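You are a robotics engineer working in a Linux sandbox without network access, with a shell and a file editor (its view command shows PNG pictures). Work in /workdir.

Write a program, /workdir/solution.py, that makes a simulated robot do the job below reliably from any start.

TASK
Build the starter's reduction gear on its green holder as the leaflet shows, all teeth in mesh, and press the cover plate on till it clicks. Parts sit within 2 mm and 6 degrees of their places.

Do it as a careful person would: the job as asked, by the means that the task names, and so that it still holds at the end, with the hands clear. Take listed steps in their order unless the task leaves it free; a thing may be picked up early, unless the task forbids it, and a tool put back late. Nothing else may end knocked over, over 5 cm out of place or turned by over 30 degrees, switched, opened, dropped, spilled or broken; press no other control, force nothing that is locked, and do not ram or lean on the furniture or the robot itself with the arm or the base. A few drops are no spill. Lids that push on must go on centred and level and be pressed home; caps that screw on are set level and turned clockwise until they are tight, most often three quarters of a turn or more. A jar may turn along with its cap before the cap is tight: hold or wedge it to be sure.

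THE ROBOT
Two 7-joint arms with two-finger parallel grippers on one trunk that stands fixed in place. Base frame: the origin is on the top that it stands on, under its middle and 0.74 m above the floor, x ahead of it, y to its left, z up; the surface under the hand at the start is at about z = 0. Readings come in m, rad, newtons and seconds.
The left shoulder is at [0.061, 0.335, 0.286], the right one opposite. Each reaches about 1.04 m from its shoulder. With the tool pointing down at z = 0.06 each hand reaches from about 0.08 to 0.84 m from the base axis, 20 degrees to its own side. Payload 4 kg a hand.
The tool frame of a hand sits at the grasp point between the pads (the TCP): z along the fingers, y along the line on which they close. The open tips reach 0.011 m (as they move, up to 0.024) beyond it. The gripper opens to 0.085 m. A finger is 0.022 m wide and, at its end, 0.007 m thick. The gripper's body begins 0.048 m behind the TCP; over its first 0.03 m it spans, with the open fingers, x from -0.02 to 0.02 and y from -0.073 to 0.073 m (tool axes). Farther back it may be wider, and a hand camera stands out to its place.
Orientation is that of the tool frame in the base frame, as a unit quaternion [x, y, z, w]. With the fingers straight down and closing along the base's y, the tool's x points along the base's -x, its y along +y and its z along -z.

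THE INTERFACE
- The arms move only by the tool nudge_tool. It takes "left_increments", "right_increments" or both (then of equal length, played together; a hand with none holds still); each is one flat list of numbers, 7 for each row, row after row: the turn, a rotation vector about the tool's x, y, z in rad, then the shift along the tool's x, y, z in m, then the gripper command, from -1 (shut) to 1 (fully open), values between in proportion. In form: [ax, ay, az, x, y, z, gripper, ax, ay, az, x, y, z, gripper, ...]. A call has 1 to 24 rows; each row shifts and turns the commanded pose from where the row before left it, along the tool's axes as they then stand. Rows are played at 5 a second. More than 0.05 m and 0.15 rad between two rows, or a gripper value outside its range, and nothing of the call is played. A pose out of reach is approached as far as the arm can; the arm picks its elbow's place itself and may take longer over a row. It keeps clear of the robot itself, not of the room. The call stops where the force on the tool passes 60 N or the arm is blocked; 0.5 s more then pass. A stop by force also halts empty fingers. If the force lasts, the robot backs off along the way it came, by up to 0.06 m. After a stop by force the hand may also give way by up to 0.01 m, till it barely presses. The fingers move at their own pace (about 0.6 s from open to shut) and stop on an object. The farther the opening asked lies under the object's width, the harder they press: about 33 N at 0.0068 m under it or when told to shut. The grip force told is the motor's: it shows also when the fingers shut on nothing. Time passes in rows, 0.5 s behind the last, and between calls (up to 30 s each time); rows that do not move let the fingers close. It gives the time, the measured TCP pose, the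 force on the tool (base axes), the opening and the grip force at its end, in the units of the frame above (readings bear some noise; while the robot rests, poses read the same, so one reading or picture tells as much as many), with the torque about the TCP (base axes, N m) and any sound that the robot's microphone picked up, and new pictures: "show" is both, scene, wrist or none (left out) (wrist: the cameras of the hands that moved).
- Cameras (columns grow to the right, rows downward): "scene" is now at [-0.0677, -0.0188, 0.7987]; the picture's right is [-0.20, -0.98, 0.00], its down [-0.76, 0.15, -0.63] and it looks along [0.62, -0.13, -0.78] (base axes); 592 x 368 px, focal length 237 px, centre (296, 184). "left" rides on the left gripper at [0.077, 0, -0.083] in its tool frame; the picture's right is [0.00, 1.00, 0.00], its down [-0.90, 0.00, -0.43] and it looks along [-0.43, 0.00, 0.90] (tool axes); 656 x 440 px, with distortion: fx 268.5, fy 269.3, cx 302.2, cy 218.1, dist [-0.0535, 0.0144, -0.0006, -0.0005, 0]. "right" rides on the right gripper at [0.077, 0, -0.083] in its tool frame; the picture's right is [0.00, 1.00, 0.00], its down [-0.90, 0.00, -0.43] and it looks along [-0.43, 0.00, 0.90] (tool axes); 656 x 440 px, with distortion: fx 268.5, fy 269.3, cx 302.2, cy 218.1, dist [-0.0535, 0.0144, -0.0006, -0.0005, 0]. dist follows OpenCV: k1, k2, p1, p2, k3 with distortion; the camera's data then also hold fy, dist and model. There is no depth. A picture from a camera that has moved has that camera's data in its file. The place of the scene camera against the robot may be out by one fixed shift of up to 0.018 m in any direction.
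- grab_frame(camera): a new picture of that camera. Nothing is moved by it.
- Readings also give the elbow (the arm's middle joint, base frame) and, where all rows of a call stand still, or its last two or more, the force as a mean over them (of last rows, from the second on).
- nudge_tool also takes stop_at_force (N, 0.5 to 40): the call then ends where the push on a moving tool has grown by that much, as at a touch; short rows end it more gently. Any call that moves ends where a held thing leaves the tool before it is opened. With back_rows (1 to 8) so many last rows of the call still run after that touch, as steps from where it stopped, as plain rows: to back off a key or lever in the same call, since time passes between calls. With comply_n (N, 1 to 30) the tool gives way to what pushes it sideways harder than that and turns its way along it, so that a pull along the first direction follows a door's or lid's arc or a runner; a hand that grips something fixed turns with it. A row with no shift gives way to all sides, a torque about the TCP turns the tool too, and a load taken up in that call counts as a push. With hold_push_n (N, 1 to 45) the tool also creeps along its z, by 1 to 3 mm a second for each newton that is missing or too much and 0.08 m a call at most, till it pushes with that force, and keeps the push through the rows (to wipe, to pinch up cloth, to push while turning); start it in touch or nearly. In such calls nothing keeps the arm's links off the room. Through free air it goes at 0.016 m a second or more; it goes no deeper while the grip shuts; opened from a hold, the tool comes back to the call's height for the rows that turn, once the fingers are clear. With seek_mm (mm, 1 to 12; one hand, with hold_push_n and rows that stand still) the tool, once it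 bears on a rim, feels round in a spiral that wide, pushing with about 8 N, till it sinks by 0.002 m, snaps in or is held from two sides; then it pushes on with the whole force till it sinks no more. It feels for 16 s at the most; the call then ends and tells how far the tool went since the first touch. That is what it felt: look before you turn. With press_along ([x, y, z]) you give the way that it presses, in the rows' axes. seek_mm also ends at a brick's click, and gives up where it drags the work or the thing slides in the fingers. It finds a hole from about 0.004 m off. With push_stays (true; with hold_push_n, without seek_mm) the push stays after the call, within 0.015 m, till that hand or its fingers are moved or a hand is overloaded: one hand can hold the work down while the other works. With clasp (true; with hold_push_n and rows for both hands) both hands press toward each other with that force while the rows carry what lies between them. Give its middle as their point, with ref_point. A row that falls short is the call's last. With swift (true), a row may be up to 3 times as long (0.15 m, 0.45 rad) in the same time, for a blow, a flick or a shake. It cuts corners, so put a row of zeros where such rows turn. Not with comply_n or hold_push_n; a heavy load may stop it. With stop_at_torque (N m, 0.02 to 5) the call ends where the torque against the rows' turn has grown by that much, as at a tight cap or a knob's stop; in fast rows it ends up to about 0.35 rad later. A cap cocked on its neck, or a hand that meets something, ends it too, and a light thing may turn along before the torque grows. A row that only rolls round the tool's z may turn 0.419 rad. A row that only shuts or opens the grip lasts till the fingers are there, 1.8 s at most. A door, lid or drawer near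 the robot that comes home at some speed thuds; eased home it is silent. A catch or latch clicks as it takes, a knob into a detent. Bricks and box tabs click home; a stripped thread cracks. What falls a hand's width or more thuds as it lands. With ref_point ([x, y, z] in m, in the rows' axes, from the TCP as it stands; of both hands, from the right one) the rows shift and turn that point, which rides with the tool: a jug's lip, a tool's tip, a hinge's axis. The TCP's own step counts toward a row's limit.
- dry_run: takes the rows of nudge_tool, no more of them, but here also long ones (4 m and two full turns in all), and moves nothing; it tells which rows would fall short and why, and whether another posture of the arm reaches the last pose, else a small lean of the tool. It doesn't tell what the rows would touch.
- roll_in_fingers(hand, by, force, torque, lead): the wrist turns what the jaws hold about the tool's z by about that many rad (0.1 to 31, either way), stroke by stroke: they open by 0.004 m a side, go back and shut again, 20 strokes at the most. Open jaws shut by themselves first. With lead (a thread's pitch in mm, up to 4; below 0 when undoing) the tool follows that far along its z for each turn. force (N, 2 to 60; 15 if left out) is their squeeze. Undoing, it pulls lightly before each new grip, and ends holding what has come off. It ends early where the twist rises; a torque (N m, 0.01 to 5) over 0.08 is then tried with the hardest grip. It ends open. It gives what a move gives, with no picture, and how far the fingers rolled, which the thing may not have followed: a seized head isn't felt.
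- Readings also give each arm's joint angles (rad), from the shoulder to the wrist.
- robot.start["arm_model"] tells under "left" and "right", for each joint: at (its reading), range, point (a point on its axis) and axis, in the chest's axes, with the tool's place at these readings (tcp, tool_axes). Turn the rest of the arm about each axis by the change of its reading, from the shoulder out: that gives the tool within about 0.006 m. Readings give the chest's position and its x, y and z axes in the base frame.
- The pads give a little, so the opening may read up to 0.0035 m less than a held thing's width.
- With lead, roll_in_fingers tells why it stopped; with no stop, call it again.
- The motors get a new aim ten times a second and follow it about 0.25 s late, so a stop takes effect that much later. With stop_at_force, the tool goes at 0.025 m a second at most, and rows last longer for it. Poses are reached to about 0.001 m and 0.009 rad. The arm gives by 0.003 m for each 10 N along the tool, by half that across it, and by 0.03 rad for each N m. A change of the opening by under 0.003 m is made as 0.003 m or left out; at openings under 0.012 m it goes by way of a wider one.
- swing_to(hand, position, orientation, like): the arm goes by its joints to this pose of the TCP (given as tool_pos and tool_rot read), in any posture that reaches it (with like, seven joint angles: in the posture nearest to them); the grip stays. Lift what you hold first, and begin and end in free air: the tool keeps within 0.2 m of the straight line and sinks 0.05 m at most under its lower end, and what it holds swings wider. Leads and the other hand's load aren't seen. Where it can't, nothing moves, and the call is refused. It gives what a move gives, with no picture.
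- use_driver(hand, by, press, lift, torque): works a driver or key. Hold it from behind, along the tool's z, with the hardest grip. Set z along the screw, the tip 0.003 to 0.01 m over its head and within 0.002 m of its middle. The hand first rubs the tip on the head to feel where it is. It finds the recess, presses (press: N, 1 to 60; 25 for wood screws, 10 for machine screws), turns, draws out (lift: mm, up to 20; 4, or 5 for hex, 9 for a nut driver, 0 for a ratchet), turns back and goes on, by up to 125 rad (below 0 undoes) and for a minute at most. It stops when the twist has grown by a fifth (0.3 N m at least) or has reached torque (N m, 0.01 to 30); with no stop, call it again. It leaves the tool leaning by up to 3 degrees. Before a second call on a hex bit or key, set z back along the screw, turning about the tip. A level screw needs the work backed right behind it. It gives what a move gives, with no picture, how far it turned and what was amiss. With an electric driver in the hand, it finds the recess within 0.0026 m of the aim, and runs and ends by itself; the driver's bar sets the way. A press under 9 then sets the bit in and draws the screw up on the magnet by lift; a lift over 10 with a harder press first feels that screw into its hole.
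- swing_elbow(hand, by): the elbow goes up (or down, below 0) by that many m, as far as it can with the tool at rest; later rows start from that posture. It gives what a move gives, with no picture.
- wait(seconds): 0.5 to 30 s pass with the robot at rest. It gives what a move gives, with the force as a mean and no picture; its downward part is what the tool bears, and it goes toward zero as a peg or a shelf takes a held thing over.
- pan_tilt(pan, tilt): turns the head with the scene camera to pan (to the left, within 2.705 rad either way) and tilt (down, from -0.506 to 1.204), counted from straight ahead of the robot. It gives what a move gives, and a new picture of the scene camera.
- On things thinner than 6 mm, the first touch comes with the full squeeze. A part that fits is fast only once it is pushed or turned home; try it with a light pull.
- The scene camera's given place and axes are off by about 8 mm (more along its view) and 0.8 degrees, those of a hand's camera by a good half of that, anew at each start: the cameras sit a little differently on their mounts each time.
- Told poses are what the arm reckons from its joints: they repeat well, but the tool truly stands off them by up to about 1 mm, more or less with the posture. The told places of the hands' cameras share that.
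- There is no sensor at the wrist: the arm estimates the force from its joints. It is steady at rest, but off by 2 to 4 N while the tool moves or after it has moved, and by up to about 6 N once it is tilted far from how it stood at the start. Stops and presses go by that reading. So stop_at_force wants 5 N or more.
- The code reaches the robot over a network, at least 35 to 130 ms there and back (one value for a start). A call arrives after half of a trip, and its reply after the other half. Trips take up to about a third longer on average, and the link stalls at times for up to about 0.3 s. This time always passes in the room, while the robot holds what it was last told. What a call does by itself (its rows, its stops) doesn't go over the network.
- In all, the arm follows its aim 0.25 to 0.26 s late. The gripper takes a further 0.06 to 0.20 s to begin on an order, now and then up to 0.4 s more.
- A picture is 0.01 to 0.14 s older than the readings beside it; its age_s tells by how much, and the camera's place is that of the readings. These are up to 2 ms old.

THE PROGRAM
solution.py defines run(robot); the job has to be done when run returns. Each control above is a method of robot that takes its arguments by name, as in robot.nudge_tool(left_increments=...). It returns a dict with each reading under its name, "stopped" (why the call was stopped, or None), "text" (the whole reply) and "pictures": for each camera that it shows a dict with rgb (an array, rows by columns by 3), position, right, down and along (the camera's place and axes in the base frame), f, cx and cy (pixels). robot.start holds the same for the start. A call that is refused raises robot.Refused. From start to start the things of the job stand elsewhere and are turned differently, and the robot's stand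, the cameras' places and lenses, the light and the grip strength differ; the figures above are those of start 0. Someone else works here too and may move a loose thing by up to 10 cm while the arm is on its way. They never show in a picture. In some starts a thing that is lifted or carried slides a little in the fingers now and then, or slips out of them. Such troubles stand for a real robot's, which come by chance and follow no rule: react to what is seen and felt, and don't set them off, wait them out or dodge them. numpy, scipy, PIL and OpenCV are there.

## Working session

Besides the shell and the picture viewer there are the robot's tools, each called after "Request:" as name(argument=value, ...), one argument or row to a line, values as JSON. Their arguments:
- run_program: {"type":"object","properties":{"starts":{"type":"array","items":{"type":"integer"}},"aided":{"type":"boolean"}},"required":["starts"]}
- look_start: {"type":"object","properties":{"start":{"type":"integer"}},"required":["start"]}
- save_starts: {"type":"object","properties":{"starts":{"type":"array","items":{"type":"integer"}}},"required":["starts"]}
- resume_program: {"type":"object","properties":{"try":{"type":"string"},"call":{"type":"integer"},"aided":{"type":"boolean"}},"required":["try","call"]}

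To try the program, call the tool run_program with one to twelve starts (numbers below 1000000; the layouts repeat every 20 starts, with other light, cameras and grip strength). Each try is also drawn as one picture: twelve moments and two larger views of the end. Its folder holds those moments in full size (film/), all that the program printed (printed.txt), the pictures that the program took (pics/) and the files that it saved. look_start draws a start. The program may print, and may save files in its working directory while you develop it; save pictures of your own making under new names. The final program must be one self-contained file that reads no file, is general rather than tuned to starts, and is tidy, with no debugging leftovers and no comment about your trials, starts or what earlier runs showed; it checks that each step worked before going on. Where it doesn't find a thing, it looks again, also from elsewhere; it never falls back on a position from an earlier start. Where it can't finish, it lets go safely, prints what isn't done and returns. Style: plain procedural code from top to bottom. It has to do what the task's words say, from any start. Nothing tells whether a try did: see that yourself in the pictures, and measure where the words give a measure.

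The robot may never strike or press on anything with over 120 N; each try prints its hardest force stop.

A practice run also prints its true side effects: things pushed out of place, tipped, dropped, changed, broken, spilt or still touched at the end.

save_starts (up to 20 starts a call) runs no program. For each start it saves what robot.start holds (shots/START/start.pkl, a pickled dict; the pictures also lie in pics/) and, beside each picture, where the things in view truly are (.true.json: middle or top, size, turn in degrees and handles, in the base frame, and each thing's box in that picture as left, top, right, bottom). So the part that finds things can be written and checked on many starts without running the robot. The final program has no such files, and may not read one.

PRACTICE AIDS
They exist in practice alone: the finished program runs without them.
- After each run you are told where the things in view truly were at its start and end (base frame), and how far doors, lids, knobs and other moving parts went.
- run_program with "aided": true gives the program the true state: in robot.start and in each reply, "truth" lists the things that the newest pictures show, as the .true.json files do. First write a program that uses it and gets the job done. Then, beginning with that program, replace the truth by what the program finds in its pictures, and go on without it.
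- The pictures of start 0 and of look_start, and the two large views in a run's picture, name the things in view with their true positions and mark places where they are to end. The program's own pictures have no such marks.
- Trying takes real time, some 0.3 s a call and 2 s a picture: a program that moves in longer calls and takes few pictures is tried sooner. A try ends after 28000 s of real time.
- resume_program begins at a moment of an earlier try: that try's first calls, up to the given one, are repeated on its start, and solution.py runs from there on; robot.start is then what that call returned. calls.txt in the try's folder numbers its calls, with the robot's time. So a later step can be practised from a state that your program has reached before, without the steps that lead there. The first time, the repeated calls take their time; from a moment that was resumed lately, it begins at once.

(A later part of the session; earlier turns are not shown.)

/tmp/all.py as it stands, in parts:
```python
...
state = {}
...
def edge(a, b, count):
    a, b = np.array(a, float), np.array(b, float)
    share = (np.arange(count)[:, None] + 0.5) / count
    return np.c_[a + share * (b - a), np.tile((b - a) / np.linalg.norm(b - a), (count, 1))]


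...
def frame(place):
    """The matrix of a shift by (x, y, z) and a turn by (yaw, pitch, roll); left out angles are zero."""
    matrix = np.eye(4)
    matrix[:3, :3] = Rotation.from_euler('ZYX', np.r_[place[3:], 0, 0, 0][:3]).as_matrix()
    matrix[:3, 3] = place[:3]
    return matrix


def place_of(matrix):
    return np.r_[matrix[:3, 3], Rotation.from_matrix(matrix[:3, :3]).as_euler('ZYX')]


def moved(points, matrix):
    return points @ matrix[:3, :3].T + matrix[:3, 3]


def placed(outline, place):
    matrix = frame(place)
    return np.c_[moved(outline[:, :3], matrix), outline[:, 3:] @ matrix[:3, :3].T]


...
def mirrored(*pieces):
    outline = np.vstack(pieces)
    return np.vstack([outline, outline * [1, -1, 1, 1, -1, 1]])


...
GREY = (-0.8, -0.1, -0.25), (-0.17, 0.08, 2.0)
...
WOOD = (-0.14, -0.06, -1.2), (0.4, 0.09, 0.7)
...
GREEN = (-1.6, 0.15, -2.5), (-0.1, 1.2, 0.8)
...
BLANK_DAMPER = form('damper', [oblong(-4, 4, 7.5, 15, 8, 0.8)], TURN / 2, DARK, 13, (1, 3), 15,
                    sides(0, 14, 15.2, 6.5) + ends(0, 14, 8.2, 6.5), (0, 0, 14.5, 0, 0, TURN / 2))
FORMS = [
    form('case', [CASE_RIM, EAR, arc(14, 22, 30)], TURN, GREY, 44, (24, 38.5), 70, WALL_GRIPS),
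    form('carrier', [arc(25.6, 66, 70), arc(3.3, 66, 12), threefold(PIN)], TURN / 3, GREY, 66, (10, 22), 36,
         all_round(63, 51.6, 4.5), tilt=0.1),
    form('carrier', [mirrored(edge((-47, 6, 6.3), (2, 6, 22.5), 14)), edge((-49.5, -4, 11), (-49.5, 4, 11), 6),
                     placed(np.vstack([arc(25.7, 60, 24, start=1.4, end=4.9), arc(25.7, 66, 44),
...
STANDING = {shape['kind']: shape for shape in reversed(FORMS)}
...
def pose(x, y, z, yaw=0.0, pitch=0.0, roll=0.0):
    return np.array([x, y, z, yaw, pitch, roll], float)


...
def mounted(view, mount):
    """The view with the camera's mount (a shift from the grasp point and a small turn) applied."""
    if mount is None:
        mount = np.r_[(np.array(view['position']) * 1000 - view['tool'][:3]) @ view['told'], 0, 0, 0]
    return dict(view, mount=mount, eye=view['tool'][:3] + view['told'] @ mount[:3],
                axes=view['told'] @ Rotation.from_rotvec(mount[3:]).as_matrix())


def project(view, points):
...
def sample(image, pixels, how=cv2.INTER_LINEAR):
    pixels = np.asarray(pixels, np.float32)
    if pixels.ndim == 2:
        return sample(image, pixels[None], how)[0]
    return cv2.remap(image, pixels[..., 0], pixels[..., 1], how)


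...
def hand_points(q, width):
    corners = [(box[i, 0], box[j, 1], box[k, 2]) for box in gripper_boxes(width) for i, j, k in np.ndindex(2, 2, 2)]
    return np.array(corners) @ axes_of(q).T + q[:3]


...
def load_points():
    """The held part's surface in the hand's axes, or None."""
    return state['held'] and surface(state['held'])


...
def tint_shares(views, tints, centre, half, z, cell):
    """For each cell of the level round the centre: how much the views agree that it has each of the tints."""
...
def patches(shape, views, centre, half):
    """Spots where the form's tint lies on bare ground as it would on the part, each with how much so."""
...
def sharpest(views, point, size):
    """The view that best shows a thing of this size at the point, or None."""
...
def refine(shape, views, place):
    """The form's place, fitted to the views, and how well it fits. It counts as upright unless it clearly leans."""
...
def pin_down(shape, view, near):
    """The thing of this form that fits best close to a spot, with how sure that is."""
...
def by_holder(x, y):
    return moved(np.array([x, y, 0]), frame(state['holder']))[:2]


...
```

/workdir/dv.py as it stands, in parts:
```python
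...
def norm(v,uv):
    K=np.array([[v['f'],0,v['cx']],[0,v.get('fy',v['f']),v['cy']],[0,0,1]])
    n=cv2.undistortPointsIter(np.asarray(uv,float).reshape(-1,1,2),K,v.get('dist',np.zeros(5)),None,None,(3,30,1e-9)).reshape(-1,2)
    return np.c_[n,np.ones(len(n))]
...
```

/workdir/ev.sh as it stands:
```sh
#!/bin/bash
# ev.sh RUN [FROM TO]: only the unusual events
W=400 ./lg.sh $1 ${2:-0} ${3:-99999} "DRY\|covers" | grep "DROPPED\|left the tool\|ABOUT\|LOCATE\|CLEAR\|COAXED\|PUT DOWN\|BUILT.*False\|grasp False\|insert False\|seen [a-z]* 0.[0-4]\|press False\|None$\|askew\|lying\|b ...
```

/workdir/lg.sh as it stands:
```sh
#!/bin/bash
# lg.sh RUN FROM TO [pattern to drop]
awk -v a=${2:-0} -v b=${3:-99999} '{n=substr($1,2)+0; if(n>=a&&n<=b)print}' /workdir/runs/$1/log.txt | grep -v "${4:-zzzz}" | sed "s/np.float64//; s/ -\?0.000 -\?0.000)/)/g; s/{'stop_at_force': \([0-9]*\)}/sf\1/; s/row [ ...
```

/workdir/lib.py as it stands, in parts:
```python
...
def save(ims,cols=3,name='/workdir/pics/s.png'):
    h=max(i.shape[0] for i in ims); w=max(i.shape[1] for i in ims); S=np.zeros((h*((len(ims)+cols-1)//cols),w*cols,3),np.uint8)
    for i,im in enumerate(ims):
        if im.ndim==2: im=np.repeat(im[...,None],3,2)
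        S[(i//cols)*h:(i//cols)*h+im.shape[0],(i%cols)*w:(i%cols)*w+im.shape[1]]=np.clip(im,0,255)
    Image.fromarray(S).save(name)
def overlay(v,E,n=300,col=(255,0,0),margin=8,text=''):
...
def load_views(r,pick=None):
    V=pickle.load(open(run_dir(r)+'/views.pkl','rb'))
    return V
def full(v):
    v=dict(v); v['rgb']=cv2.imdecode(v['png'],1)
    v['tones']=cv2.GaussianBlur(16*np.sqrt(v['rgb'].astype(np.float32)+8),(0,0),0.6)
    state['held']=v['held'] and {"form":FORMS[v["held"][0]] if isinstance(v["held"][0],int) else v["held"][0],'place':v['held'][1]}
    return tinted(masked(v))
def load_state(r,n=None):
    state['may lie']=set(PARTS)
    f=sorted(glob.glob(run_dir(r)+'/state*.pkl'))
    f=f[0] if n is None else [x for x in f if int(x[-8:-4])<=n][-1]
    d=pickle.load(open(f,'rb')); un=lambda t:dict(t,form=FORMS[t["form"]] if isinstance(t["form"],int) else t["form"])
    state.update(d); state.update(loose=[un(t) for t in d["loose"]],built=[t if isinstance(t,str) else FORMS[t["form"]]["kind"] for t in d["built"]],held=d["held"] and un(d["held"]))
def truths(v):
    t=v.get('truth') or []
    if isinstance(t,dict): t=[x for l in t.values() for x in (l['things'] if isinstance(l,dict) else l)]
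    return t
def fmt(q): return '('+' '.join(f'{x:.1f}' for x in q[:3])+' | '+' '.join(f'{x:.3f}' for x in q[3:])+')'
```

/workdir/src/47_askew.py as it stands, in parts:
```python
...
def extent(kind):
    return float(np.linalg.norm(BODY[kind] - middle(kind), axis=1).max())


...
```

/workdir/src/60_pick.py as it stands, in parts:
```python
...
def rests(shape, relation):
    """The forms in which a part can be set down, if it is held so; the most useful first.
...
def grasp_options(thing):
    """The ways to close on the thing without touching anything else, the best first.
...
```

```bash
cd /workdir; W=170 ./lg.sh 040_start49 86 130 "DRY"; echo; W=200 ./lg.sh 040_start51 765 999 "DRY" | head -50; cat t20.py
```

```text
[89] choose carrier (left, (368.3 278.5 83.2 | 4.186), 0, 51.6, 63.6, deep 4.5)
[92] revisit carrier (368.3 278.5 3.9 | 1.394) -> (carrier, (367.7 277.9 1.7 | 1.396), (0.76))
[93] choose carrier (left, (367.7 277.9 81.0 | 4.189), 0, 51.6, 63.6, deep 4.5)
[97] play move l (367.8 278.0 99.2 | 4.192 -0.001 0.002) e (0.1 0.1 -0.3 | 0.003 -0.001 0.002) F [0.2, 0.7, 0.9] w 63.3 sf12  
[97] refine 1 (1.3 2.0 -2.1 | 0.020) 0.35
[99] grasp False w 63.3 None
[101] revisit carrier (367.7 277.9 1.7 | 1.396) -> (carrier, (367.5 278.5 1.8 | 1.376), (0.77))
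[102] choose carrier (left, (367.5 278.5 81.1 | 4.169), 0, 51.6, 63.6, deep 4.5)
[105] play move l (367.4 278.5 99.5 | 4.168 -0.003 -0.002) e (-0.1 0.0 -0.1 | -0.001 -0.003 -0.002) F [1.4, 0.2, 1.1] w 64.4 sf12  
[105] refine 1 (1.4 1.8 -2.0 | 0.037) 0.36
[107] grasp False w 64.4 None
[109] revisit carrier (367.5 278.5 1.8 | 1.376) -> (carrier, (367.8 278.2 1.9 | 1.398), (0.75))
[110] choose carrier (left, (367.8 278.2 81.2 | 4.190), 0, 51.6, 63.6, deep 4.5)
[113] play move l (367.5 277.9 99.4 | 4.191 0.004 -0.002) e (-0.3 -0.3 -0.3 | 0.000 0.004 -0.002) F [1.8, 0.1, 0.3] w 64.4 sf12  
[113] refine 1 (1.2 1.5 -2.5 | 0.026) 0.35
[115] grasp False w 64.4 None
[125] LOCATE carrier 0.70 [368.54 276.87  41.54] tilt 3 TRUE [([0.368, 0.278, 0.043], 2)]
[125] covers 0.96
[125] covers 0.96
[125] covers 0.89
[129] choose carrier-askew (left, (368.9 278.9 78.8 | 4.005 0.043 0.029), 1, (51.6), np.float64(63.0), deep 8.9)

[765] ABOUT (287.5 5.2 143.1 | -1.215 -0.007 0.005) planet-lying(239,121)0.58 planet-lying(260,141)0.63 planet(264,90)0.78 planet(371,18)0.55  suspects 
[765] choose planet None
[767] revisit planet (264.5 90.4 -0.7 | 0.000) -> (planet, (264.1 90.9 -0.7 | 0.125), (0.61))
[767] choose planet None
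[769] revisit planet (264.1 90.9 -0.7 | 0.125) -> (planet, (263.5 90.0 -0.7 | 0.162), (0.56))
[769] choose planet None
[771] revisit planet (263.5 90.0 -0.7 | 0.162) -> (planet, (263.9 90.7 -0.7 | 0.136), (0.7))
[771] choose planet None
[771] choose planet-lying None
[773] revisit planet-lying (259.9 141.3 -0.8 | 0.971) -> (planet, (263.9 91.3 -0.7 | 0.150), (0.75))
[773] choose planet None
[775] revisit planet (263.9 91.3 -0.7 | 0.150) -> (planet, (264.5 90.8 -0.7 | 0.128), (0.68))
[775] choose planet None
[777] revisit planet (264.5 90.8 -0.7 | 0.128) -> (planet, (264.1 90.7 -0.7 | 0.137), (0.73))
[777] choose planet None
[778] choose planet-lying (right, (231.7 122.0 37.6 | -0.101 -0.600 0.000), 2, 12.0, 24.0, deep 5.0)
[780] revisit planet-lying (239.3 121.2 -0.8 | 1.470) -> (planet, (263.9 91.2 -0.7 | 0.143), (0.69))
[780] choose planet None
[782] revisit planet (263.9 91.2 -0.7 | 0.143) -> (planet, (263.7 90.0 -0.8 | 0.172), (0.65))
[782] choose planet None
[784] revisit planet (263.7 90.0 -0.8 | 0.172) -> (planet, (263.7 90.3 -0.7 | 0.160), (0.61))
[784] choose planet None
[788] choose planet (left, (380.0 24.6 33.5 | 0.698 0.800 0.000), 1, 24.3, 36.3, deep 4.8)
[791] revisit planet (371.5 17.5 5.2 | 0.000) -> None
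[796] ABOUT (371.5 17.5 5.2 | 0.000) planet(264,90)0.00  suspects 
[842] STOCK False {left: array([306.98,  11.32,  -1.39,   0.  ]), right: array([307.1 ,  10.42,  -0.79,   0.  ])} [303.1  168.33   0.     1.6 ] [484.59  10.62   0.     0.  ]
[842] sun(302,128)0.75 cover(281,-323)0.80 planet-lying(210,447)0.56  suspects (302,483) (17,-300) (265,93)
[845] choose planet-lying (left, (221.8 456.6 29.2 | 3.789 -0.800 0.000), 1, 24.3, 36.3, deep 3.0)
[851] revisit planet-lying (209.6 447.3 -1.4 | 0.647) -> None
[858] ABOUT (209.6 447.3 -1.4 | 0.647)   suspects (305,472) (405,592) (390,660)
[864] LOCATE planet 0.63 [302.91 475.22  12.74] tilt 83 TRUE []
[864] covers 0.60
[864] covers 0.43
[864] covers 0.74
[865] choose planet-askew (left, (301.0 483.3 41.5 | 4.465 -0.541 0.135), 1, (12.0), np.float64(20.5), deep 5.6)
[868] play move l (299.1 483.5 61.1 | 4.462 -0.540 0.136) e (0.4 -0.2 0.1 | -0.002 0.000 0.001) F [0.0, -0.8, 0.3] w 20.8 sf12  
[869] play move l (300.3 483.0 41.3 | 4.462 -0.540 0.136) e (-0.7 -0.3 -0.2 | -0.002 0.000 0.001) F [-1.0, -0.5, 0.3] w 20.8 sf9  
[870] play set_fingers l (301.5 483.1 42.5 | 4.466 -0.539 0.133) e (0.7 -0.1 1.0 | 0.002 0.001 -0.002) F [-1.7, -0.3, 0.3] w 3.8 {}  the held thing left the tool; the commanded pose is now the  
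[872] grasp False w 20.8 None
[878] LOCATE planet 0.64 [407.46 592.05   7.03] tilt 83 TRUE []
[878] covers 0.48
[878] covers 0.52
[878] covers 0.50
[879] choose planet-askew (left, (410.9 597.5 37.1 | 1.664 0.048 0.128), 1, (12.0), np.float64(21.8), deep 5.4)
[882] play move l (413.3 597.4 57.0 | 1.664 0.044 0.125) e (-0.0 -0.3 0.6 | -0.000 -0.004 -0.002) F [-0.2, 0.8, 0.4] w 22.1 sf12  
[883] play move l (411.5 597.6 41.6 | 1.663 0.049 0.131) e (0.6 0.1 4.5 | -0.001 0.002 0.004) F [-0.6, 0.2, 0.4] w 22.4 sf9  TOUCH
[885] grasp False w 22.1 None
[891] LOCATE planet 0.62 [395.31 659.71   4.98] tilt 88 TRUE []
[891] covers 0.52
[891] covers 0.56
from lib import *
r=sys.argv[1]; a,b=int(sys.argv[2]),int(sys.argv[3])
V=[v for v in load_views(r) if a<=v['n']<=b]
ims=[]
for v in V:
    im=cv2.imdecode(v['png'],1); cv2.putText(im,f"{v['n']} {v['who'][1]} {fmt(v['tool'])}",(2,14),0,0.45,(255,255,0),1); ims.append(im)
    if len(sys.argv)>4:
        for t in truths(v):
            if sys.argv[4] in t['name']: print(v['n'],t)
save(ims[:6],2)
```

```bash
cd /workdir; cat > t35.py <<'E'
from lib import *
ims=[]
def add(r,n,lab=''):
    v=[v for v in load_views(r) if v['n']==n][0]
    im=cv2.imdecode(v['png'],1); cv2.putText(im,f"{r} {v['n']} {v['who'][1]} {fmt(v['tool'])}",(2,14),0,0.45,(255,255,0),1); ims.append(im)
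for a in sys.argv[1:]:
    r,n=a.split(':'); 
    ns=[v['n'] for v in load_views(r)]; n=min(ns,key=lambda k:abs(k-int(n)))
    add(r,n)
save(ims,2)
E
python t35.py 040_start44:53 040_start46:302 040_start49:97 040_start51:767 040_start51:860 040_start51:875
```

```text
(no output)
```

View /workdir/pics/s.png

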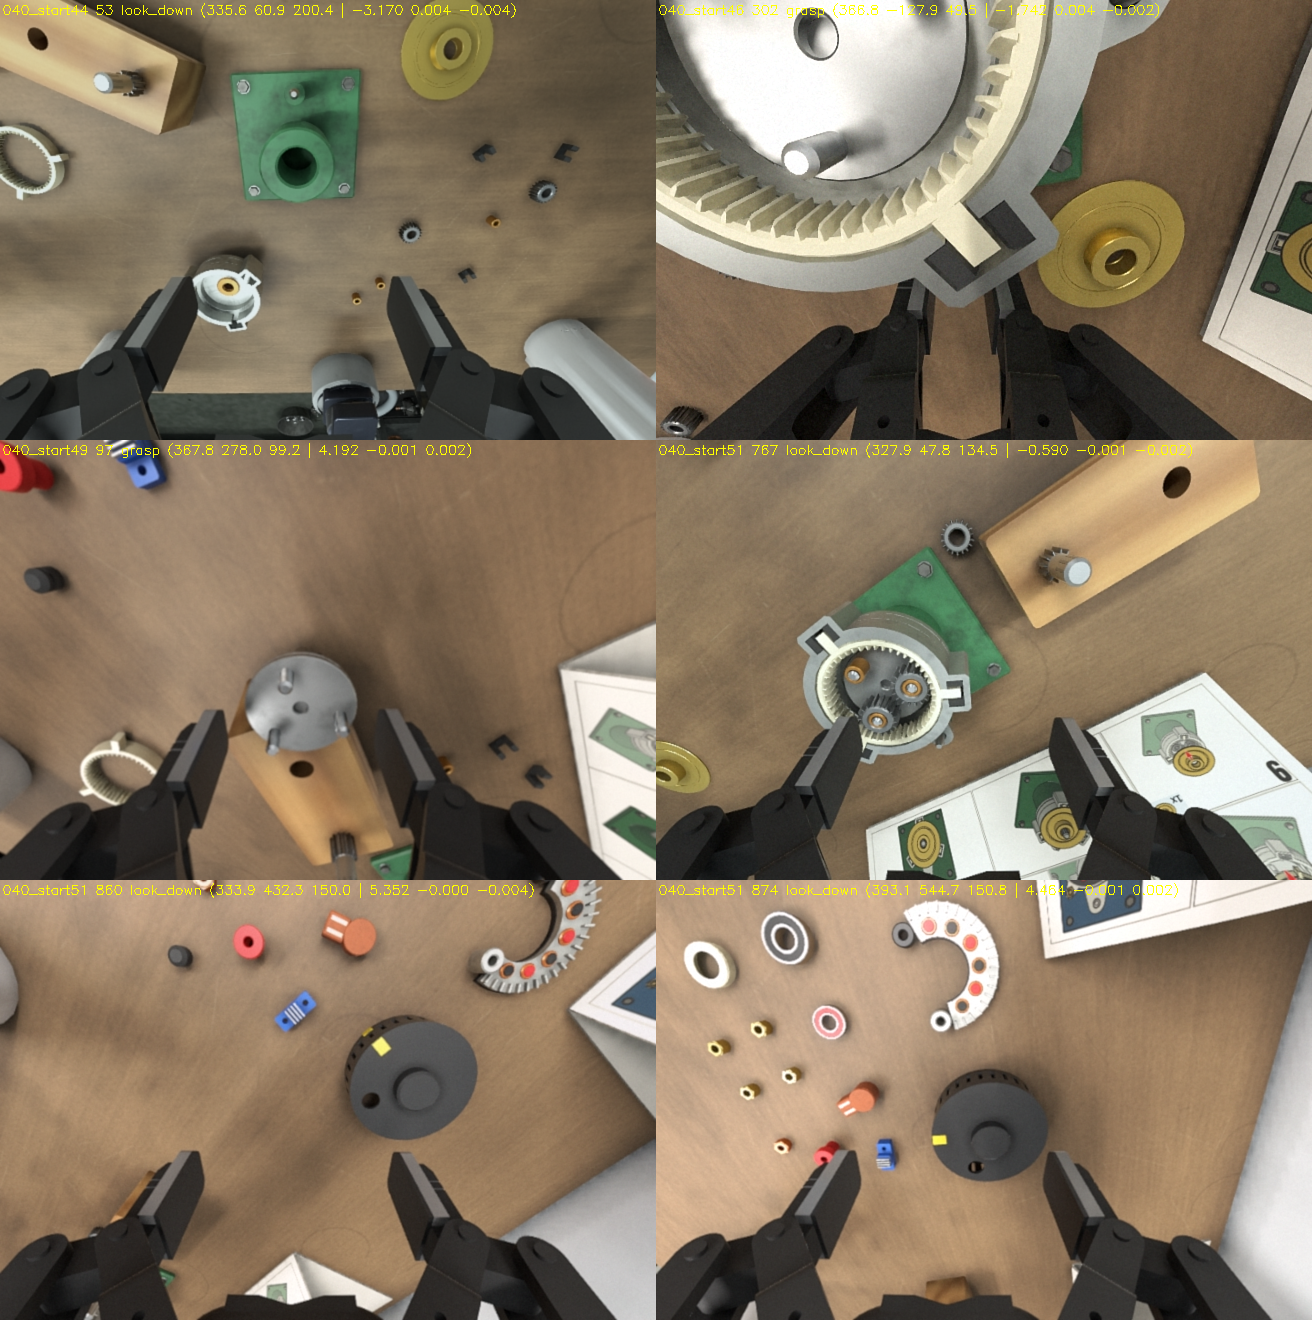

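```bash
cd /workdir; ./ev.sh 040_start42 | head -30; echo; ./ev.sh 040_start43 | head -24; cat > t36.py <<'E'
from lib import *
r='040_start44'; load_state(r,47); state['may lie']={'carrier'}; state['loose']=[]
V=[full(v) for v in load_views(r) if v['n']<=47]; V=[mounted(v,state['mount'][v['camera']]) for v in V]
sh=STANDING['case']; c=by_holder(-80,0)
P=patches(sh,V,c,500); print(P)
ims=[]
for share,near in P[:3]:
    v=sharpest(V,near+[0,0,44],extent('case')); t=pin_down(sh,v,near); print(fmt(t['place']),t['sure'])
    ims.append(overlay(v,placed(sh['outline'],t['place']),400))
(share,wood,green),pts=tint_shares(V,[GREY,WOOD,GREEN],(196,156),100,44,1)
ims+=[cv2.resize(255*x[::-1,::-1],(400,400)) for x in (share,wood)]
near=np.array([200,150,0.]); v=sharpest(V,near+[0,0,44],extent('case')); t=pin_down(sh,v,near); print(fmt(t['place']),t['sure']); ims.append(overlay(v,placed(sh['outline'],t['place']),400))
save(ims,3)
E
python t36.py
```

```text
[92] grasp False w 63 None
[94] revisit carrier (431 46 -0 | 1.805) -> None
[99] ABOUT (431 46 -0 | 1.805) carrier-lying(465,81)0.53 suspects 
[100] choose carrier-lying (right, (451 74 37 | -2.689 0.600 0.000), 0, 51.6, 63.6, deep 8.0)
[102] revisit carrier-lying (464 81 -1 | 3.594) -> None
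[107] ABOUT (464 81 -1 | 3.594) suspects (455,76)
[113] LOCATE carrier 0.56 [468.48 85.09 35.33] tilt 137 TRUE [([0.469, 0.085, 0.037], 137)]
[114] choose carrier-askew (right, (469 81 57 | -2.553 0.750 -0.219), 1, (11.7), np.float64(24.2), deep 9.3)
[131] PUT DOWN [130.42 150 46.73]
[139] ABOUT (130 150 46 | ) carrier-lying(112,148)0.54 suspects 
[140] choose carrier-lying (right, (129 147 36 | -0.037 0.800 -0.000), 0, 51.6, 63.6, deep 8.0)
[143] revisit carrier-lying (111 148 -0 | 6.246) -> (carrier-lying, (112 148 -1 | 6.250), (0.62))
[144] choose carrier-lying (right, (129 147 36 | -0.034 0.800 0.000), 0, 51.6, 63.6, deep 8.0)
[184] DROPPED damper seat (265 28 143 | -2.741) w 8.4
[192] LOCATE damper 0.13 [294.47 38.94 100.95] tilt 85 TRUE []
[192] CLEAR False
[197] ABOUT (265 28 143 | -2.741) damper(51,-116)0.79 damper(181,-87)0.66 damper(206,450)0.62 damper-lying(219,36)0.73 suspects (4
[198] choose damper-lying (right, (216 35 27 | -2.657 0.300 0.000), 2, 16.2, 28.2, deep 4.4)
[200] revisit damper-lying (218 36 -0 | 3.626) -> (damper-lying, (218 36 -0 | 3.630), (0.78))
[201] choose damper-lying (right, (216 35 27 | -2.653 0.300 0.000), 2, 16.2, 28.2, deep 4.4)
[217] PUT DOWN None
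[218] choose damper-lying (right, (207 220 26 | -3.142 0.800 0.000), 1, 16.2, 28.2, deep 2.0)
[220] revisit damper-lying (221 220 -0 | 3.142) -> (damper-lying, (221 220 -0 | 3.153), (0.84))
[221] choose damper-lying (right, (207 220 26 | -3.130 0.800 0.000), 1, 16.2, 28.2, deep 2.0)
[237] PUT DOWN None
[251] play move r (225 36 142 | -1.568) w 0 SLIP
[259] LOCATE damper 0.11 [290 31.25 74.88] tilt 97 TRUE []
[259] CLEAR False
[264] ABOUT (225 36 142 | -1.568) damper(51,-116)0.79 damper(181,-87)0.66 damper(206,450)0.62 damper-lying(130,64)0.77 damper-lyin
[265] choose damper-lying (right, (129 64 26 | -2.517), 2, 14.2, 26.2, deep 5.0)

[70] DROPPED case seat (292 72 166 | -3.591) w 0.0
[78] LOCATE case 0.04 [310.26 97.01 104.35] tilt 43 TRUE []
[78] CLEAR False
[83] ABOUT (292 72 166 | -3.591) case(265,164)0.74 suspects 
[158] play move r (313 10 142 | -1.574) w 0 SLIP
[166] LOCATE damper 0.11 [343.06 39.66 84.57] tilt 161 TRUE [([0.283, -0.019, 0.007], 0)]
[166] CLEAR False
[172] ABOUT (313 10 142 | -1.574) damper(266,-163)0.82 damper(189,-296)0.65 damper(257,451)0.70 damper(284,-17)0.74 damper-blank(4
[188] play move l (265 -166 143 | 3.280) w 0 SLIP
[196] ABOUT (265 -166 143 | 3.280) damper(189,-296)0.65 damper(257,451)0.70 damper(284,-17)0.74 damper-blank(491,245)0.45 damper(1
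[199] revisit damper (191 -175 -1 | 1.644) -> (damper-blank, (190 -175 -1 | 1.673), (0.83))
[200] choose damper-blank (left, (189 -165 28 | 1.673 0.800 0.000), 2, 15.2, 27.2, deep 6.5)
[217] PUT DOWN None
[218] choose damper-blank (left, (202 -154 28 | 1.571 0.800 0.000), 2, 15.2, 27.2, deep 6.5)
[220] revisit damper-blank (202 -165 -1 | 1.571) -> (damper-blank, (201 -165 -1 | 1.554), (0.94))
[221] choose damper-blank (left, (201 -155 28 | 1.554 0.800 0.000), 2, 15.2, 27.2, deep 6.5)
[237] PUT DOWN None
[238] choose damper-blank (left, (202 -154 28 | 1.571 0.800 0.000), 2, 15.2, 27.2, deep 6.5)
[240] revisit damper-blank (202 -165 -1 | 1.571) -> (damper-blank, (201 -165 -1 | 1.553), (0.97))
[241] choose damper-blank (left, (201 -155 28 | 1.553 0.800 0.000), 2, 15.2, 27.2, deep 6.5)
[257] PUT DOWN None
[258] choose damper-blank (left, (202 -154 28 | 1.571 0.800 0.000), 2, 15.2, 27.2, deep 6.5)
[260] revisit damper-blank (202 -165 -1 | 1.571) -> (damper-blank, (202 -165 -1 | 1.551), (0.93))
[261] choose damper-blank (left, (202 -155 28 | 1.551 0.800 0.000), 2, 15.2, 27.2, deep 6.5)
[(np.float32(0.92895716), array([202.94, 145.8 ,   0.  ])), (np.float32(0.78599125), array([ 72.94, 325.8 ,   0.  ])), (np.float32(0.743819), array([  76.94, -320.2 ,    0.  ])), (np.float32(0.4906972), array([30.94,  9.8 ,  0.  ])), (np.float32(0.42149404), array([458.94, 371.8 ,   0.  ])), (np.float32(0.3128173), array([440.94, 511.8 ,   0.  ]))]
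(200.4 149.7 -0.9 | 2.289 0.000 0.000) 0.44699174263786046
(105.1 333.0 -1.1 | 2.467 0.000 0.000) 0.22504121942703365
(107.3 -317.9 -0.8 | 4.131 0.000 0.000) 0.21196384508629912
(200.4 149.7 -0.9 | 2.288 0.000 0.000) 0.44771609015635705
```

View /workdir/pics/s.png

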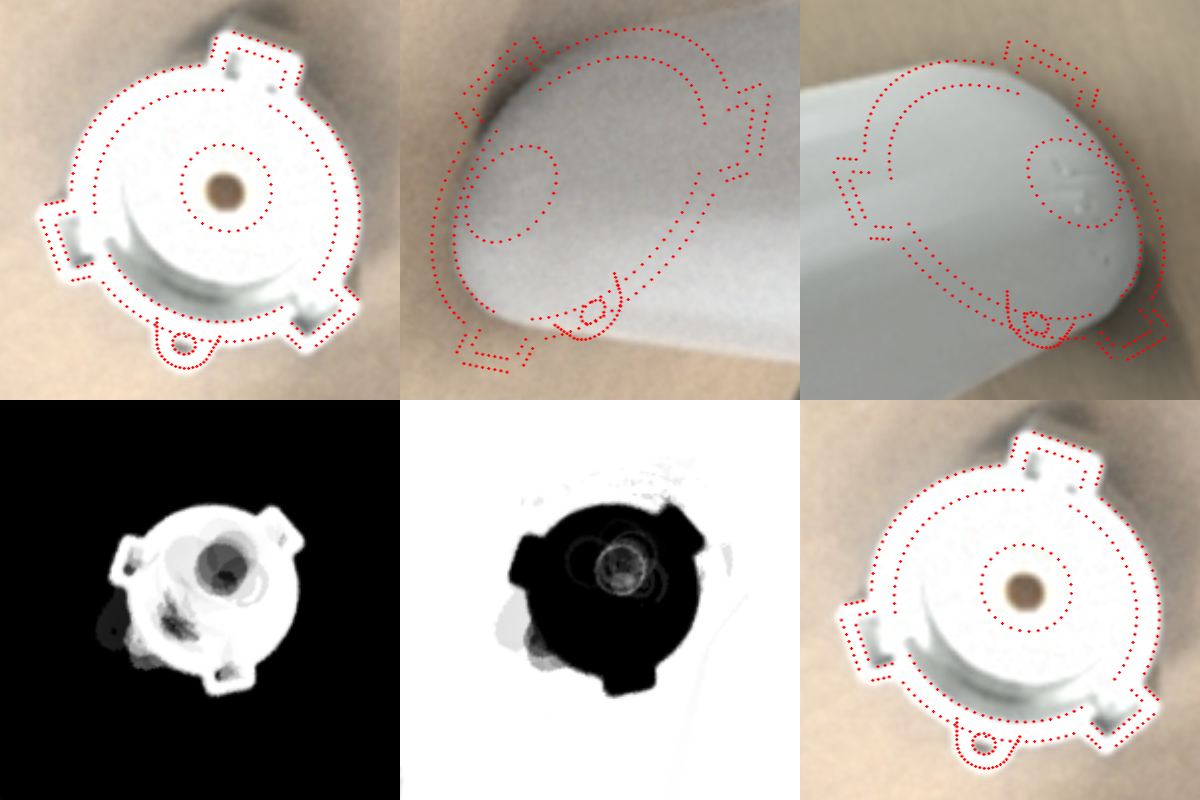

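```bash
cd /workdir; cat > t37.py <<'E'
from lib import *
r='040_start43'; load_state(r,200); state['held']=None
th={'form':BLANK_DAMPER,'place':pose(201,-165,-1,1.554),'sure':1}
state['loose']=[t for t in state['loose'] if np.linalg.norm(t['place'][:2]-[191,-175])>20]
O=grasp_options(th)
for p in O[:6]:
    held={'form':BLANK_DAMPER,'width':p['width'],'place':place_of(np.linalg.inv(frame(p['pose']))@frame(th['place']))}
    state['held']=held
    print(p['hand'],p['detour'],round(p['cost'],2),fmt(p['pose']),p['width'])
    for rank,shape,rel in rests(BLANK_DAMPER,frame(held['place'])):
        q=place_of(np.linalg.inv(rel)); foot=moved(load_points(),frame(q))[:,2].min()
        fall=max(0,foot+2.5-hand_points(q,held['width']+12)[:,2].min())
        print('    ',rank,fmt(q),'foot %.1f fall %.1f'%(foot,fall))
    state['held']=None
v=[v for v in load_views('040_start44') if v['n']<=47]
print([np.percentile(cv2.imdecode(x['png'],1).min(axis=2),[99,99.9,100]) for x in v[:20:3]])
E
python t37.py; W=200 ./lg.sh 040_start43 217 240; ./ev.sh 040_start42 265 | head -40
```

```text
left 2 3.3 (201.2 -154.9 28.4 | 1.554 0.800 0.000) 15.2
     1 (-21.9 -0.0 14.1 | -0.000 -0.771 0.000) foot 0.0 fall 13.6
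     2 (10.1 0.0 29.4 | -0.000 0.800 -0.000) foot 0.5 fall 0.0
     2 (-10.1 0.0 29.4 | 3.142 0.800 0.000) foot 0.5 fall 0.0
right 2 3.98 (201.2 -154.9 28.4 | -1.588 -0.800 0.000) 15.2
     1 (-21.9 0.0 14.1 | -3.142 0.771 0.000) foot -0.0 fall 13.6
     2 (10.1 0.0 29.4 | -3.142 -0.800 0.000) foot 0.5 fall 0.0
     2 (-10.1 -0.0 29.4 | 0.000 -0.800 -0.000) foot 0.5 fall 0.0
left 2 5.24 (201.2 -154.9 28.4 | 4.696 -0.800 0.000) 15.2
     1 (-21.9 -0.0 14.1 | -3.142 0.771 0.000) foot -0.0 fall 13.6
     2 (10.1 -0.0 29.4 | 3.142 -0.800 -0.000) foot 0.5 fall 0.0
     2 (-10.1 0.0 29.4 | 0.000 -0.800 -0.000) foot 0.5 fall 0.0
right 2 5.25 (201.2 -154.9 28.4 | -4.729 0.800 0.000) 15.2
     1 (-21.9 0.0 14.1 | 0.000 -0.771 -0.000) foot 0.0 fall 13.6
     2 (10.1 0.0 29.4 | 0.000 0.800 -0.000) foot 0.5 fall 0.0
     2 (-10.1 -0.0 29.4 | -3.142 0.800 0.000) foot 0.5 fall 0.0
left 2 5.63 (201.2 -154.9 28.4 | 1.554 0.800 0.000) 15.2
     1 (-21.9 -0.0 14.1 | -0.000 -0.771 0.000) foot 0.0 fall 13.6
     2 (10.1 0.0 29.4 | -0.000 0.800 -0.000) foot 0.5 fall 0.0
     2 (-10.1 0.0 29.4 | 3.142 0.800 0.000) foot 0.5 fall 0.0
right 2 6.32 (201.2 -154.9 28.4 | -1.588 -0.800 0.000) 15.2
     1 (-21.9 0.0 14.1 | -3.142 0.771 0.000) foot -0.0 fall 13.6
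     2 (10.1 0.0 29.4 | -3.142 -0.800 0.000) foot 0.5 fall 0.0
     2 (-10.1 -0.0 29.4 | 0.000 -0.800 -0.000) foot 0.5 fall 0.0
[array([224., 227., 232.]), array([255., 255., 255.]), array([233., 255., 255.]), array([252., 255., 255.]), array([233., 237., 245.]), array([230., 232., 235.]), array([213., 219., 224.])]
[217] PUT DOWN None
[218] choose damper-blank (left, (202.9 -154.9 28.1 | 1.571 0.800 0.000), 2, 15.2, 27.2, deep 6.5)
[220] revisit damper-blank (202.9 -165.0 -1.3 | 1.571) -> (damper-blank, (201.7 -165.5 -1.3 | 1.554), (0.94))
[221] choose damper-blank (left, (201.9 -155.4 28.1 | 1.554 0.800 0.000), 2, 15.2, 27.2, deep 6.5)
[224] play move l (201.4 -155.5 48.3 | 1.556 0.804 0.004) e (-0.5 -0.1 -0.3 | 0.001 0.004 0.004) F [-2.5, -0.9, 0.4] w 27.6 sf12  
[224] refine 1 (0.7 -0.3 0.0 | -0.006) 0.73
[224] refine 2 (0.1 -0.1 0.0 | 0.024) 0.68
[225] play move l (201.4 -155.7 28.1 | 1.582 0.796 0.005) e (-0.3 -0.2 -0.0 | 0.004 -0.004 0.005) F [-3.1, -1.7, 0.3] w 27.6 sf9  
[228] grasp True w 16.1 (14.2 0.0 -27.7 | 0.000 -0.796 -0.000)
[232] play move l (202.5 -155.1 33.1 | 1.564 0.799 -0.006) e (-0.4 0.1 -0.7 | -0.007 0.003 -0.006) F [-1.9, -0.4, 0.1] w 16.1 sf9  
[233] play move l (203.0 -155.6 28.3 | 1.565 0.801 -0.007) e (0.1 -0.4 1.5 | -0.006 0.005 -0.007) F [-3.1, -0.9, 3.3] w 16.1 sf6  
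[237] PUT DOWN None
[238] choose damper-blank (left, (202.9 -154.9 28.1 | 1.571 0.800 0.000), 2, 15.2, 27.2, deep 6.5)
[240] revisit damper-blank (202.9 -165.0 -1.3 | 1.571) -> (damper-blank, (201.8 -165.7 -1.2 | 1.553), (0.97))
[267] revisit damper-lying (129 64 -0 | 2.195) -> (damper-lying, (129 64 -0 | 5.343), (0.76))
[268] choose damper-lying (right, (137 53 26 | -0.940 0.800 -0.000), 1, 16.2, 28.2, deep 2.0)
[285] PUT DOWN None
[288] revisit damper (116 185 -0 | 0.000) -> (damper-blank, (115 185 -0 | 3.107), (0.86))
[289] choose damper-blank (right, (125 184 28 | -0.035 0.800 0.000), 2, 15.2, 27.2, deep 6.5)
[306] PUT DOWN None
[307] choose damper-blank (right, (126 185 28 | -0.000 0.800 -0.000), 2, 15.2, 27.2, deep 6.5)
[309] revisit damper-blank (116 185 -0 | 3.142) -> (damper-blank, (116 185 -0 | 3.144), (0.83))
[310] choose damper-blank (right, (126 185 28 | 0.002 0.800 0.000), 2, 15.2, 27.2, deep 6.5)
[326] PUT DOWN None
[327] choose damper-blank (right, (126 185 28 | -0.000 0.800 -0.000), 2, 15.2, 27.2, deep 6.5)
[329] revisit damper-blank (116 185 -0 | 3.142) -> (damper-blank, (116 184 -0 | 3.146), (0.81))
[330] choose damper-blank (right, (126 184 28 | 0.005 0.800 0.000), 2, 15.2, 27.2, deep 6.5)
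[346] PUT DOWN None
[347] choose damper-blank (right, (126 185 28 | -0.000 0.800 -0.000), 2, 15.2, 27.2, deep 6.5)
[349] revisit damper-blank (116 185 -0 | 3.142) -> (damper-blank, (116 185 -0 | 3.157), (0.83))
[350] choose damper-blank (right, (126 185 28 | 0.015 0.800 -0.000), 2, 15.2, 27.2, deep 6.5)
[366] PUT DOWN None
[367] choose damper-blank (right, (126 185 28 | -0.000 0.800 -0.000), 2, 15.2, 27.2, deep 6.5)
[369] revisit damper-blank (116 185 -0 | 3.142) -> (damper-blank, (116 184 -0 | 3.160), (0.83))
[370] choose damper-blank (right, (106 184 28 | 0.019 -0.800 -0.000), 2, 15.2, 27.2, deep 6.5)
[386] PUT DOWN None
[387] choose damper-blank (right, (126 185 28 | -0.000 0.800 -0.000), 2, 15.2, 27.2, deep 6.5)
[389] revisit damper-blank (116 185 -0 | 3.142) -> (damper-blank, (117 186 -0 | 3.144), (0.84))
[390] choose damper-blank (right, (127 186 28 | 0.002 0.800 0.000), 2, 15.2, 27.2, deep 6.5)
[408] PUT DOWN None
[409] choose damper-blank (right, (126 185 28 | -0.000 0.800 -0.000), 2, 15.2, 27.2, deep 6.5)
[411] revisit damper-blank (116 185 -0 | 3.142) -> (damper-blank, (117 186 -0 | 3.121), (0.79))
[412] choose damper-blank (right, (127 186 28 | -0.021 0.800 0.000), 2, 15.2, 27.2, deep 6.5)
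[428] PUT DOWN None
[429] choose damper-blank (right, (126 185 28 | -0.000 0.800 -0.000), 2, 15.2, 27.2, deep 6.5)
[431] revisit damper-blank (116 185 -0 | 3.142) -> (damper-blank, (116 185 -0 | 3.164), (0.87))
[432] choose damper-blank (right, (106 185 28 | 0.022 -0.800 0.000), 2, 15.2, 27.2, deep 6.5)
[437] grasp False w 27 None
[439] revisit damper-blank (116 185 -0 | 3.164) -> (damper-blank, (115 185 -0 | 3.133), (0.76))
[440] choose damper-blank (right, (125 185 28 | -0.009 0.800 0.000), 2, 15.2, 27.2, deep 6.5)
[457] PUT DOWN None
[458] choose damper-blank (right, (126 185 28 | -0.000 0.800 -0.000), 2, 15.2, 27.2, deep 6.5)
[460] revisit damper-blank (116 185 -0 | 3.142) -> (damper-blank, (117 184 -0 | 3.172), (0.85))
[461] choose damper-blank (right, (107 184 28 | 0.031 -0.800 -0.000), 2, 15.2, 27.2, deep 6.5)
```

```bash
cd /workdir; grep -h "" /dev/null; for s in 40 41 42 48 49 51; do grep "revisit.*-> ('damper-lying" runs/040_start$s/log.txt | sed "s/^\[\([0-9]*\).*-> ('damper-lying', '(\([^ ]*\) \([^ ]*\) \([^ ]*\) | \([^ ]*\) .*/$s \1 \2 \3 \4 \5/"; done > o1.txt; wc -l o1.txt; cat > t38.py <<'E'
from lib import *
ims=[]; cache={}
sh=FORMS[4]
for l in open('o1.txt'):
    s,n,x,y,z,yaw=l.split(); r='040_start'+s; n=int(n)
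    if r not in cache: cache={r:load_views(r)}
    load_state(r,n); v=full([v for v in cache[r] if v['n']<=n][-1]); p=pose(float(x),float(y),float(z),float(yaw))
    out=[]
    for turn in (0,math.pi):
        q,sure=refine(sh,[v],p+pose(0,0,0,turn)); 
        light=sample(v['tints'],project(v,placed(edge((4,-1,6),(6.5,1,6),5),q)[:,:3]))[:,2].mean()
        out+=[sure,light]
    print(s,n,np.array(out))
    ims.append(overlay(v,placed(sh['outline'],p),180,text=f'{s} {n}'))
save(ims,7)
E
python t38.py
```

```text
15 o1.txt
40 212 [ 0.7  -0.36  0.7  -0.46]
40 237 [ 0.65 -0.39  0.66 -0.43]
40 262 [ 0.68 -0.49  0.64 -0.22]
40 282 [ 0.72 -0.48  0.82 -0.24]
40 304 [ 0.81 -0.44  0.69 -0.53]
41 275 [ 0.76 -0.48  0.68 -0.39]
41 295 [ 0.74 -0.48  0.67 -0.46]
42 200 [ 0.78 -0.54  0.72 -0.52]
42 220 [ 0.84 -0.35  0.79 -0.45]
42 267 [ 0.76 -0.49  0.74 -0.27]
48 263 [ 0.7  -0.57  0.68 -0.53]
49 489 [ 0.61 -0.58  0.59 -0.61]
49 512 [ 0.76 -0.25  0.71 -0.39]
51 238 [ 0.61 -0.69  0.53 -0.64]
51 260 [ 0.86 -0.48  0.85 -0.44]
```

View /workdir/pics/s.png

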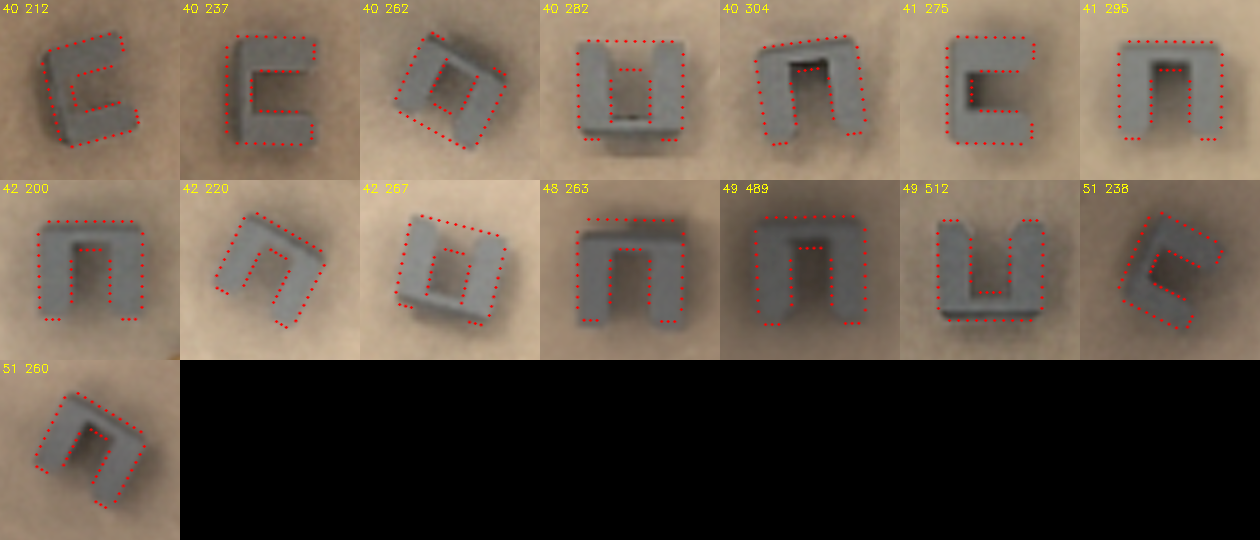

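```bash
cd /workdir; cat > t38.py <<'E'
from lib import *
cache={}
sh=FORMS[4]
new=np.vstack([mirrored(edge((-6.7, 0, 7.5), (-6.7, 7, 7.5), 5), edge((-6, 8, 8), (6, 8, 8), 8), edge((-3, 3, 8), (5, 3, 8), 6), edge((7, 4.5, 8), (7, 7.5, 8), 3), edge((-3.8, 0, 8), (-3.8, 2, 8), 2))])
for l in open('o1.txt'):
    s,n,x,y,z,yaw=l.split(); r='040_start'+s; n=int(n)
    if r not in cache: cache={r:load_views(r)}
    load_state(r,n); v=full([v for v in cache[r] if v['n']<=n][-1]); p=pose(float(x),float(y),float(z),float(yaw))
    w=[sample(v['tints'],project(v,placed(edge((x,-1.5,8),(x,1.5,8),5),p)[:,:3]))[:,0].mean() for x in (5,-5)]
    T=[t for t in truths(v) if 'damper' in t['name'] and np.hypot(*(np.array(t['centre'][:2])*1000-p[:2]))<10]
    flip=pose(0,0,0,math.pi*(w[1]>w[0]))
    a,sa=refine(sh,[v],p+flip); b,sb=refine(dict(sh,outline=new),[v],p+flip)
    print(s,n,np.array(w),'%.2f %.2f'%(sa,sb),[ (seen:=moved(np.r_[np.array(t['centre'][:2])*1000,0],np.linalg.inv(frame(q)))[:2]) for t in T[:1] for q in (a,b)])
E
python t38.py
```

```text
40 212 [-0.08 -0.34] 0.70 0.74 [array([-0.52,  0.36]), array([-0.31,  0.36])]
40 237 [-0.08 -0.31] 0.65 0.68 [array([ 0.62, -0.79]), array([-0.13, -0.86])]
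40 262 [-0.34 -0.07] 0.64 0.72 [array([ 0.35, -0.48]), array([ 0.44, -0.48])]
40 282 [-0.35 -0.08] 0.82 0.82 [array([0.49, 0.39]), array([0.69, 0.42])]
40 304 [-0.05 -0.35] 0.81 0.80 [array([-0.53, -0.38]), array([-0.18, -0.4 ])]
41 275 [-0.08 -0.32] 0.76 0.81 [array([-0.06, -0.63]), array([ 0.14, -0.63])]
41 295 [-0.06 -0.33] 0.74 0.83 [array([ 0.39, -0.54]), array([ 0.75, -0.57])]
42 200 [-0.08 -0.32] 0.78 0.88 [array([-0.39,  0.27]), array([-0.12,  0.26])]
42 220 [-0.08 -0.32] 0.84 0.88 [array([-0.47, -0.03]), array([-0.35, -0.04])]
42 267 [-0.32 -0.08] 0.74 0.80 [array([-0.76,  0.04]), array([-0.72,  0.03])]
48 263 [-0.1  -0.29] 0.70 0.85 [array([ 0.89, -0.28]), array([-0.17, -0.27])]
49 489 [-0.08 -0.34] 0.61 0.62 [array([-0.72, -0.65]), array([-0.26, -0.64])]
49 512 [-0.07 -0.33] 0.76 0.86 [array([-0.06,  0.7 ]), array([0.1 , 0.68])]
51 238 [-0.11 -0.31] 0.61 0.60 [array([1.21, 0.92]), array([0.59, 0.94])]
51 260 [-0.07 -0.33] 0.86 0.93 [array([0.98, 1.21]), array([1.14, 1.2 ])]
```

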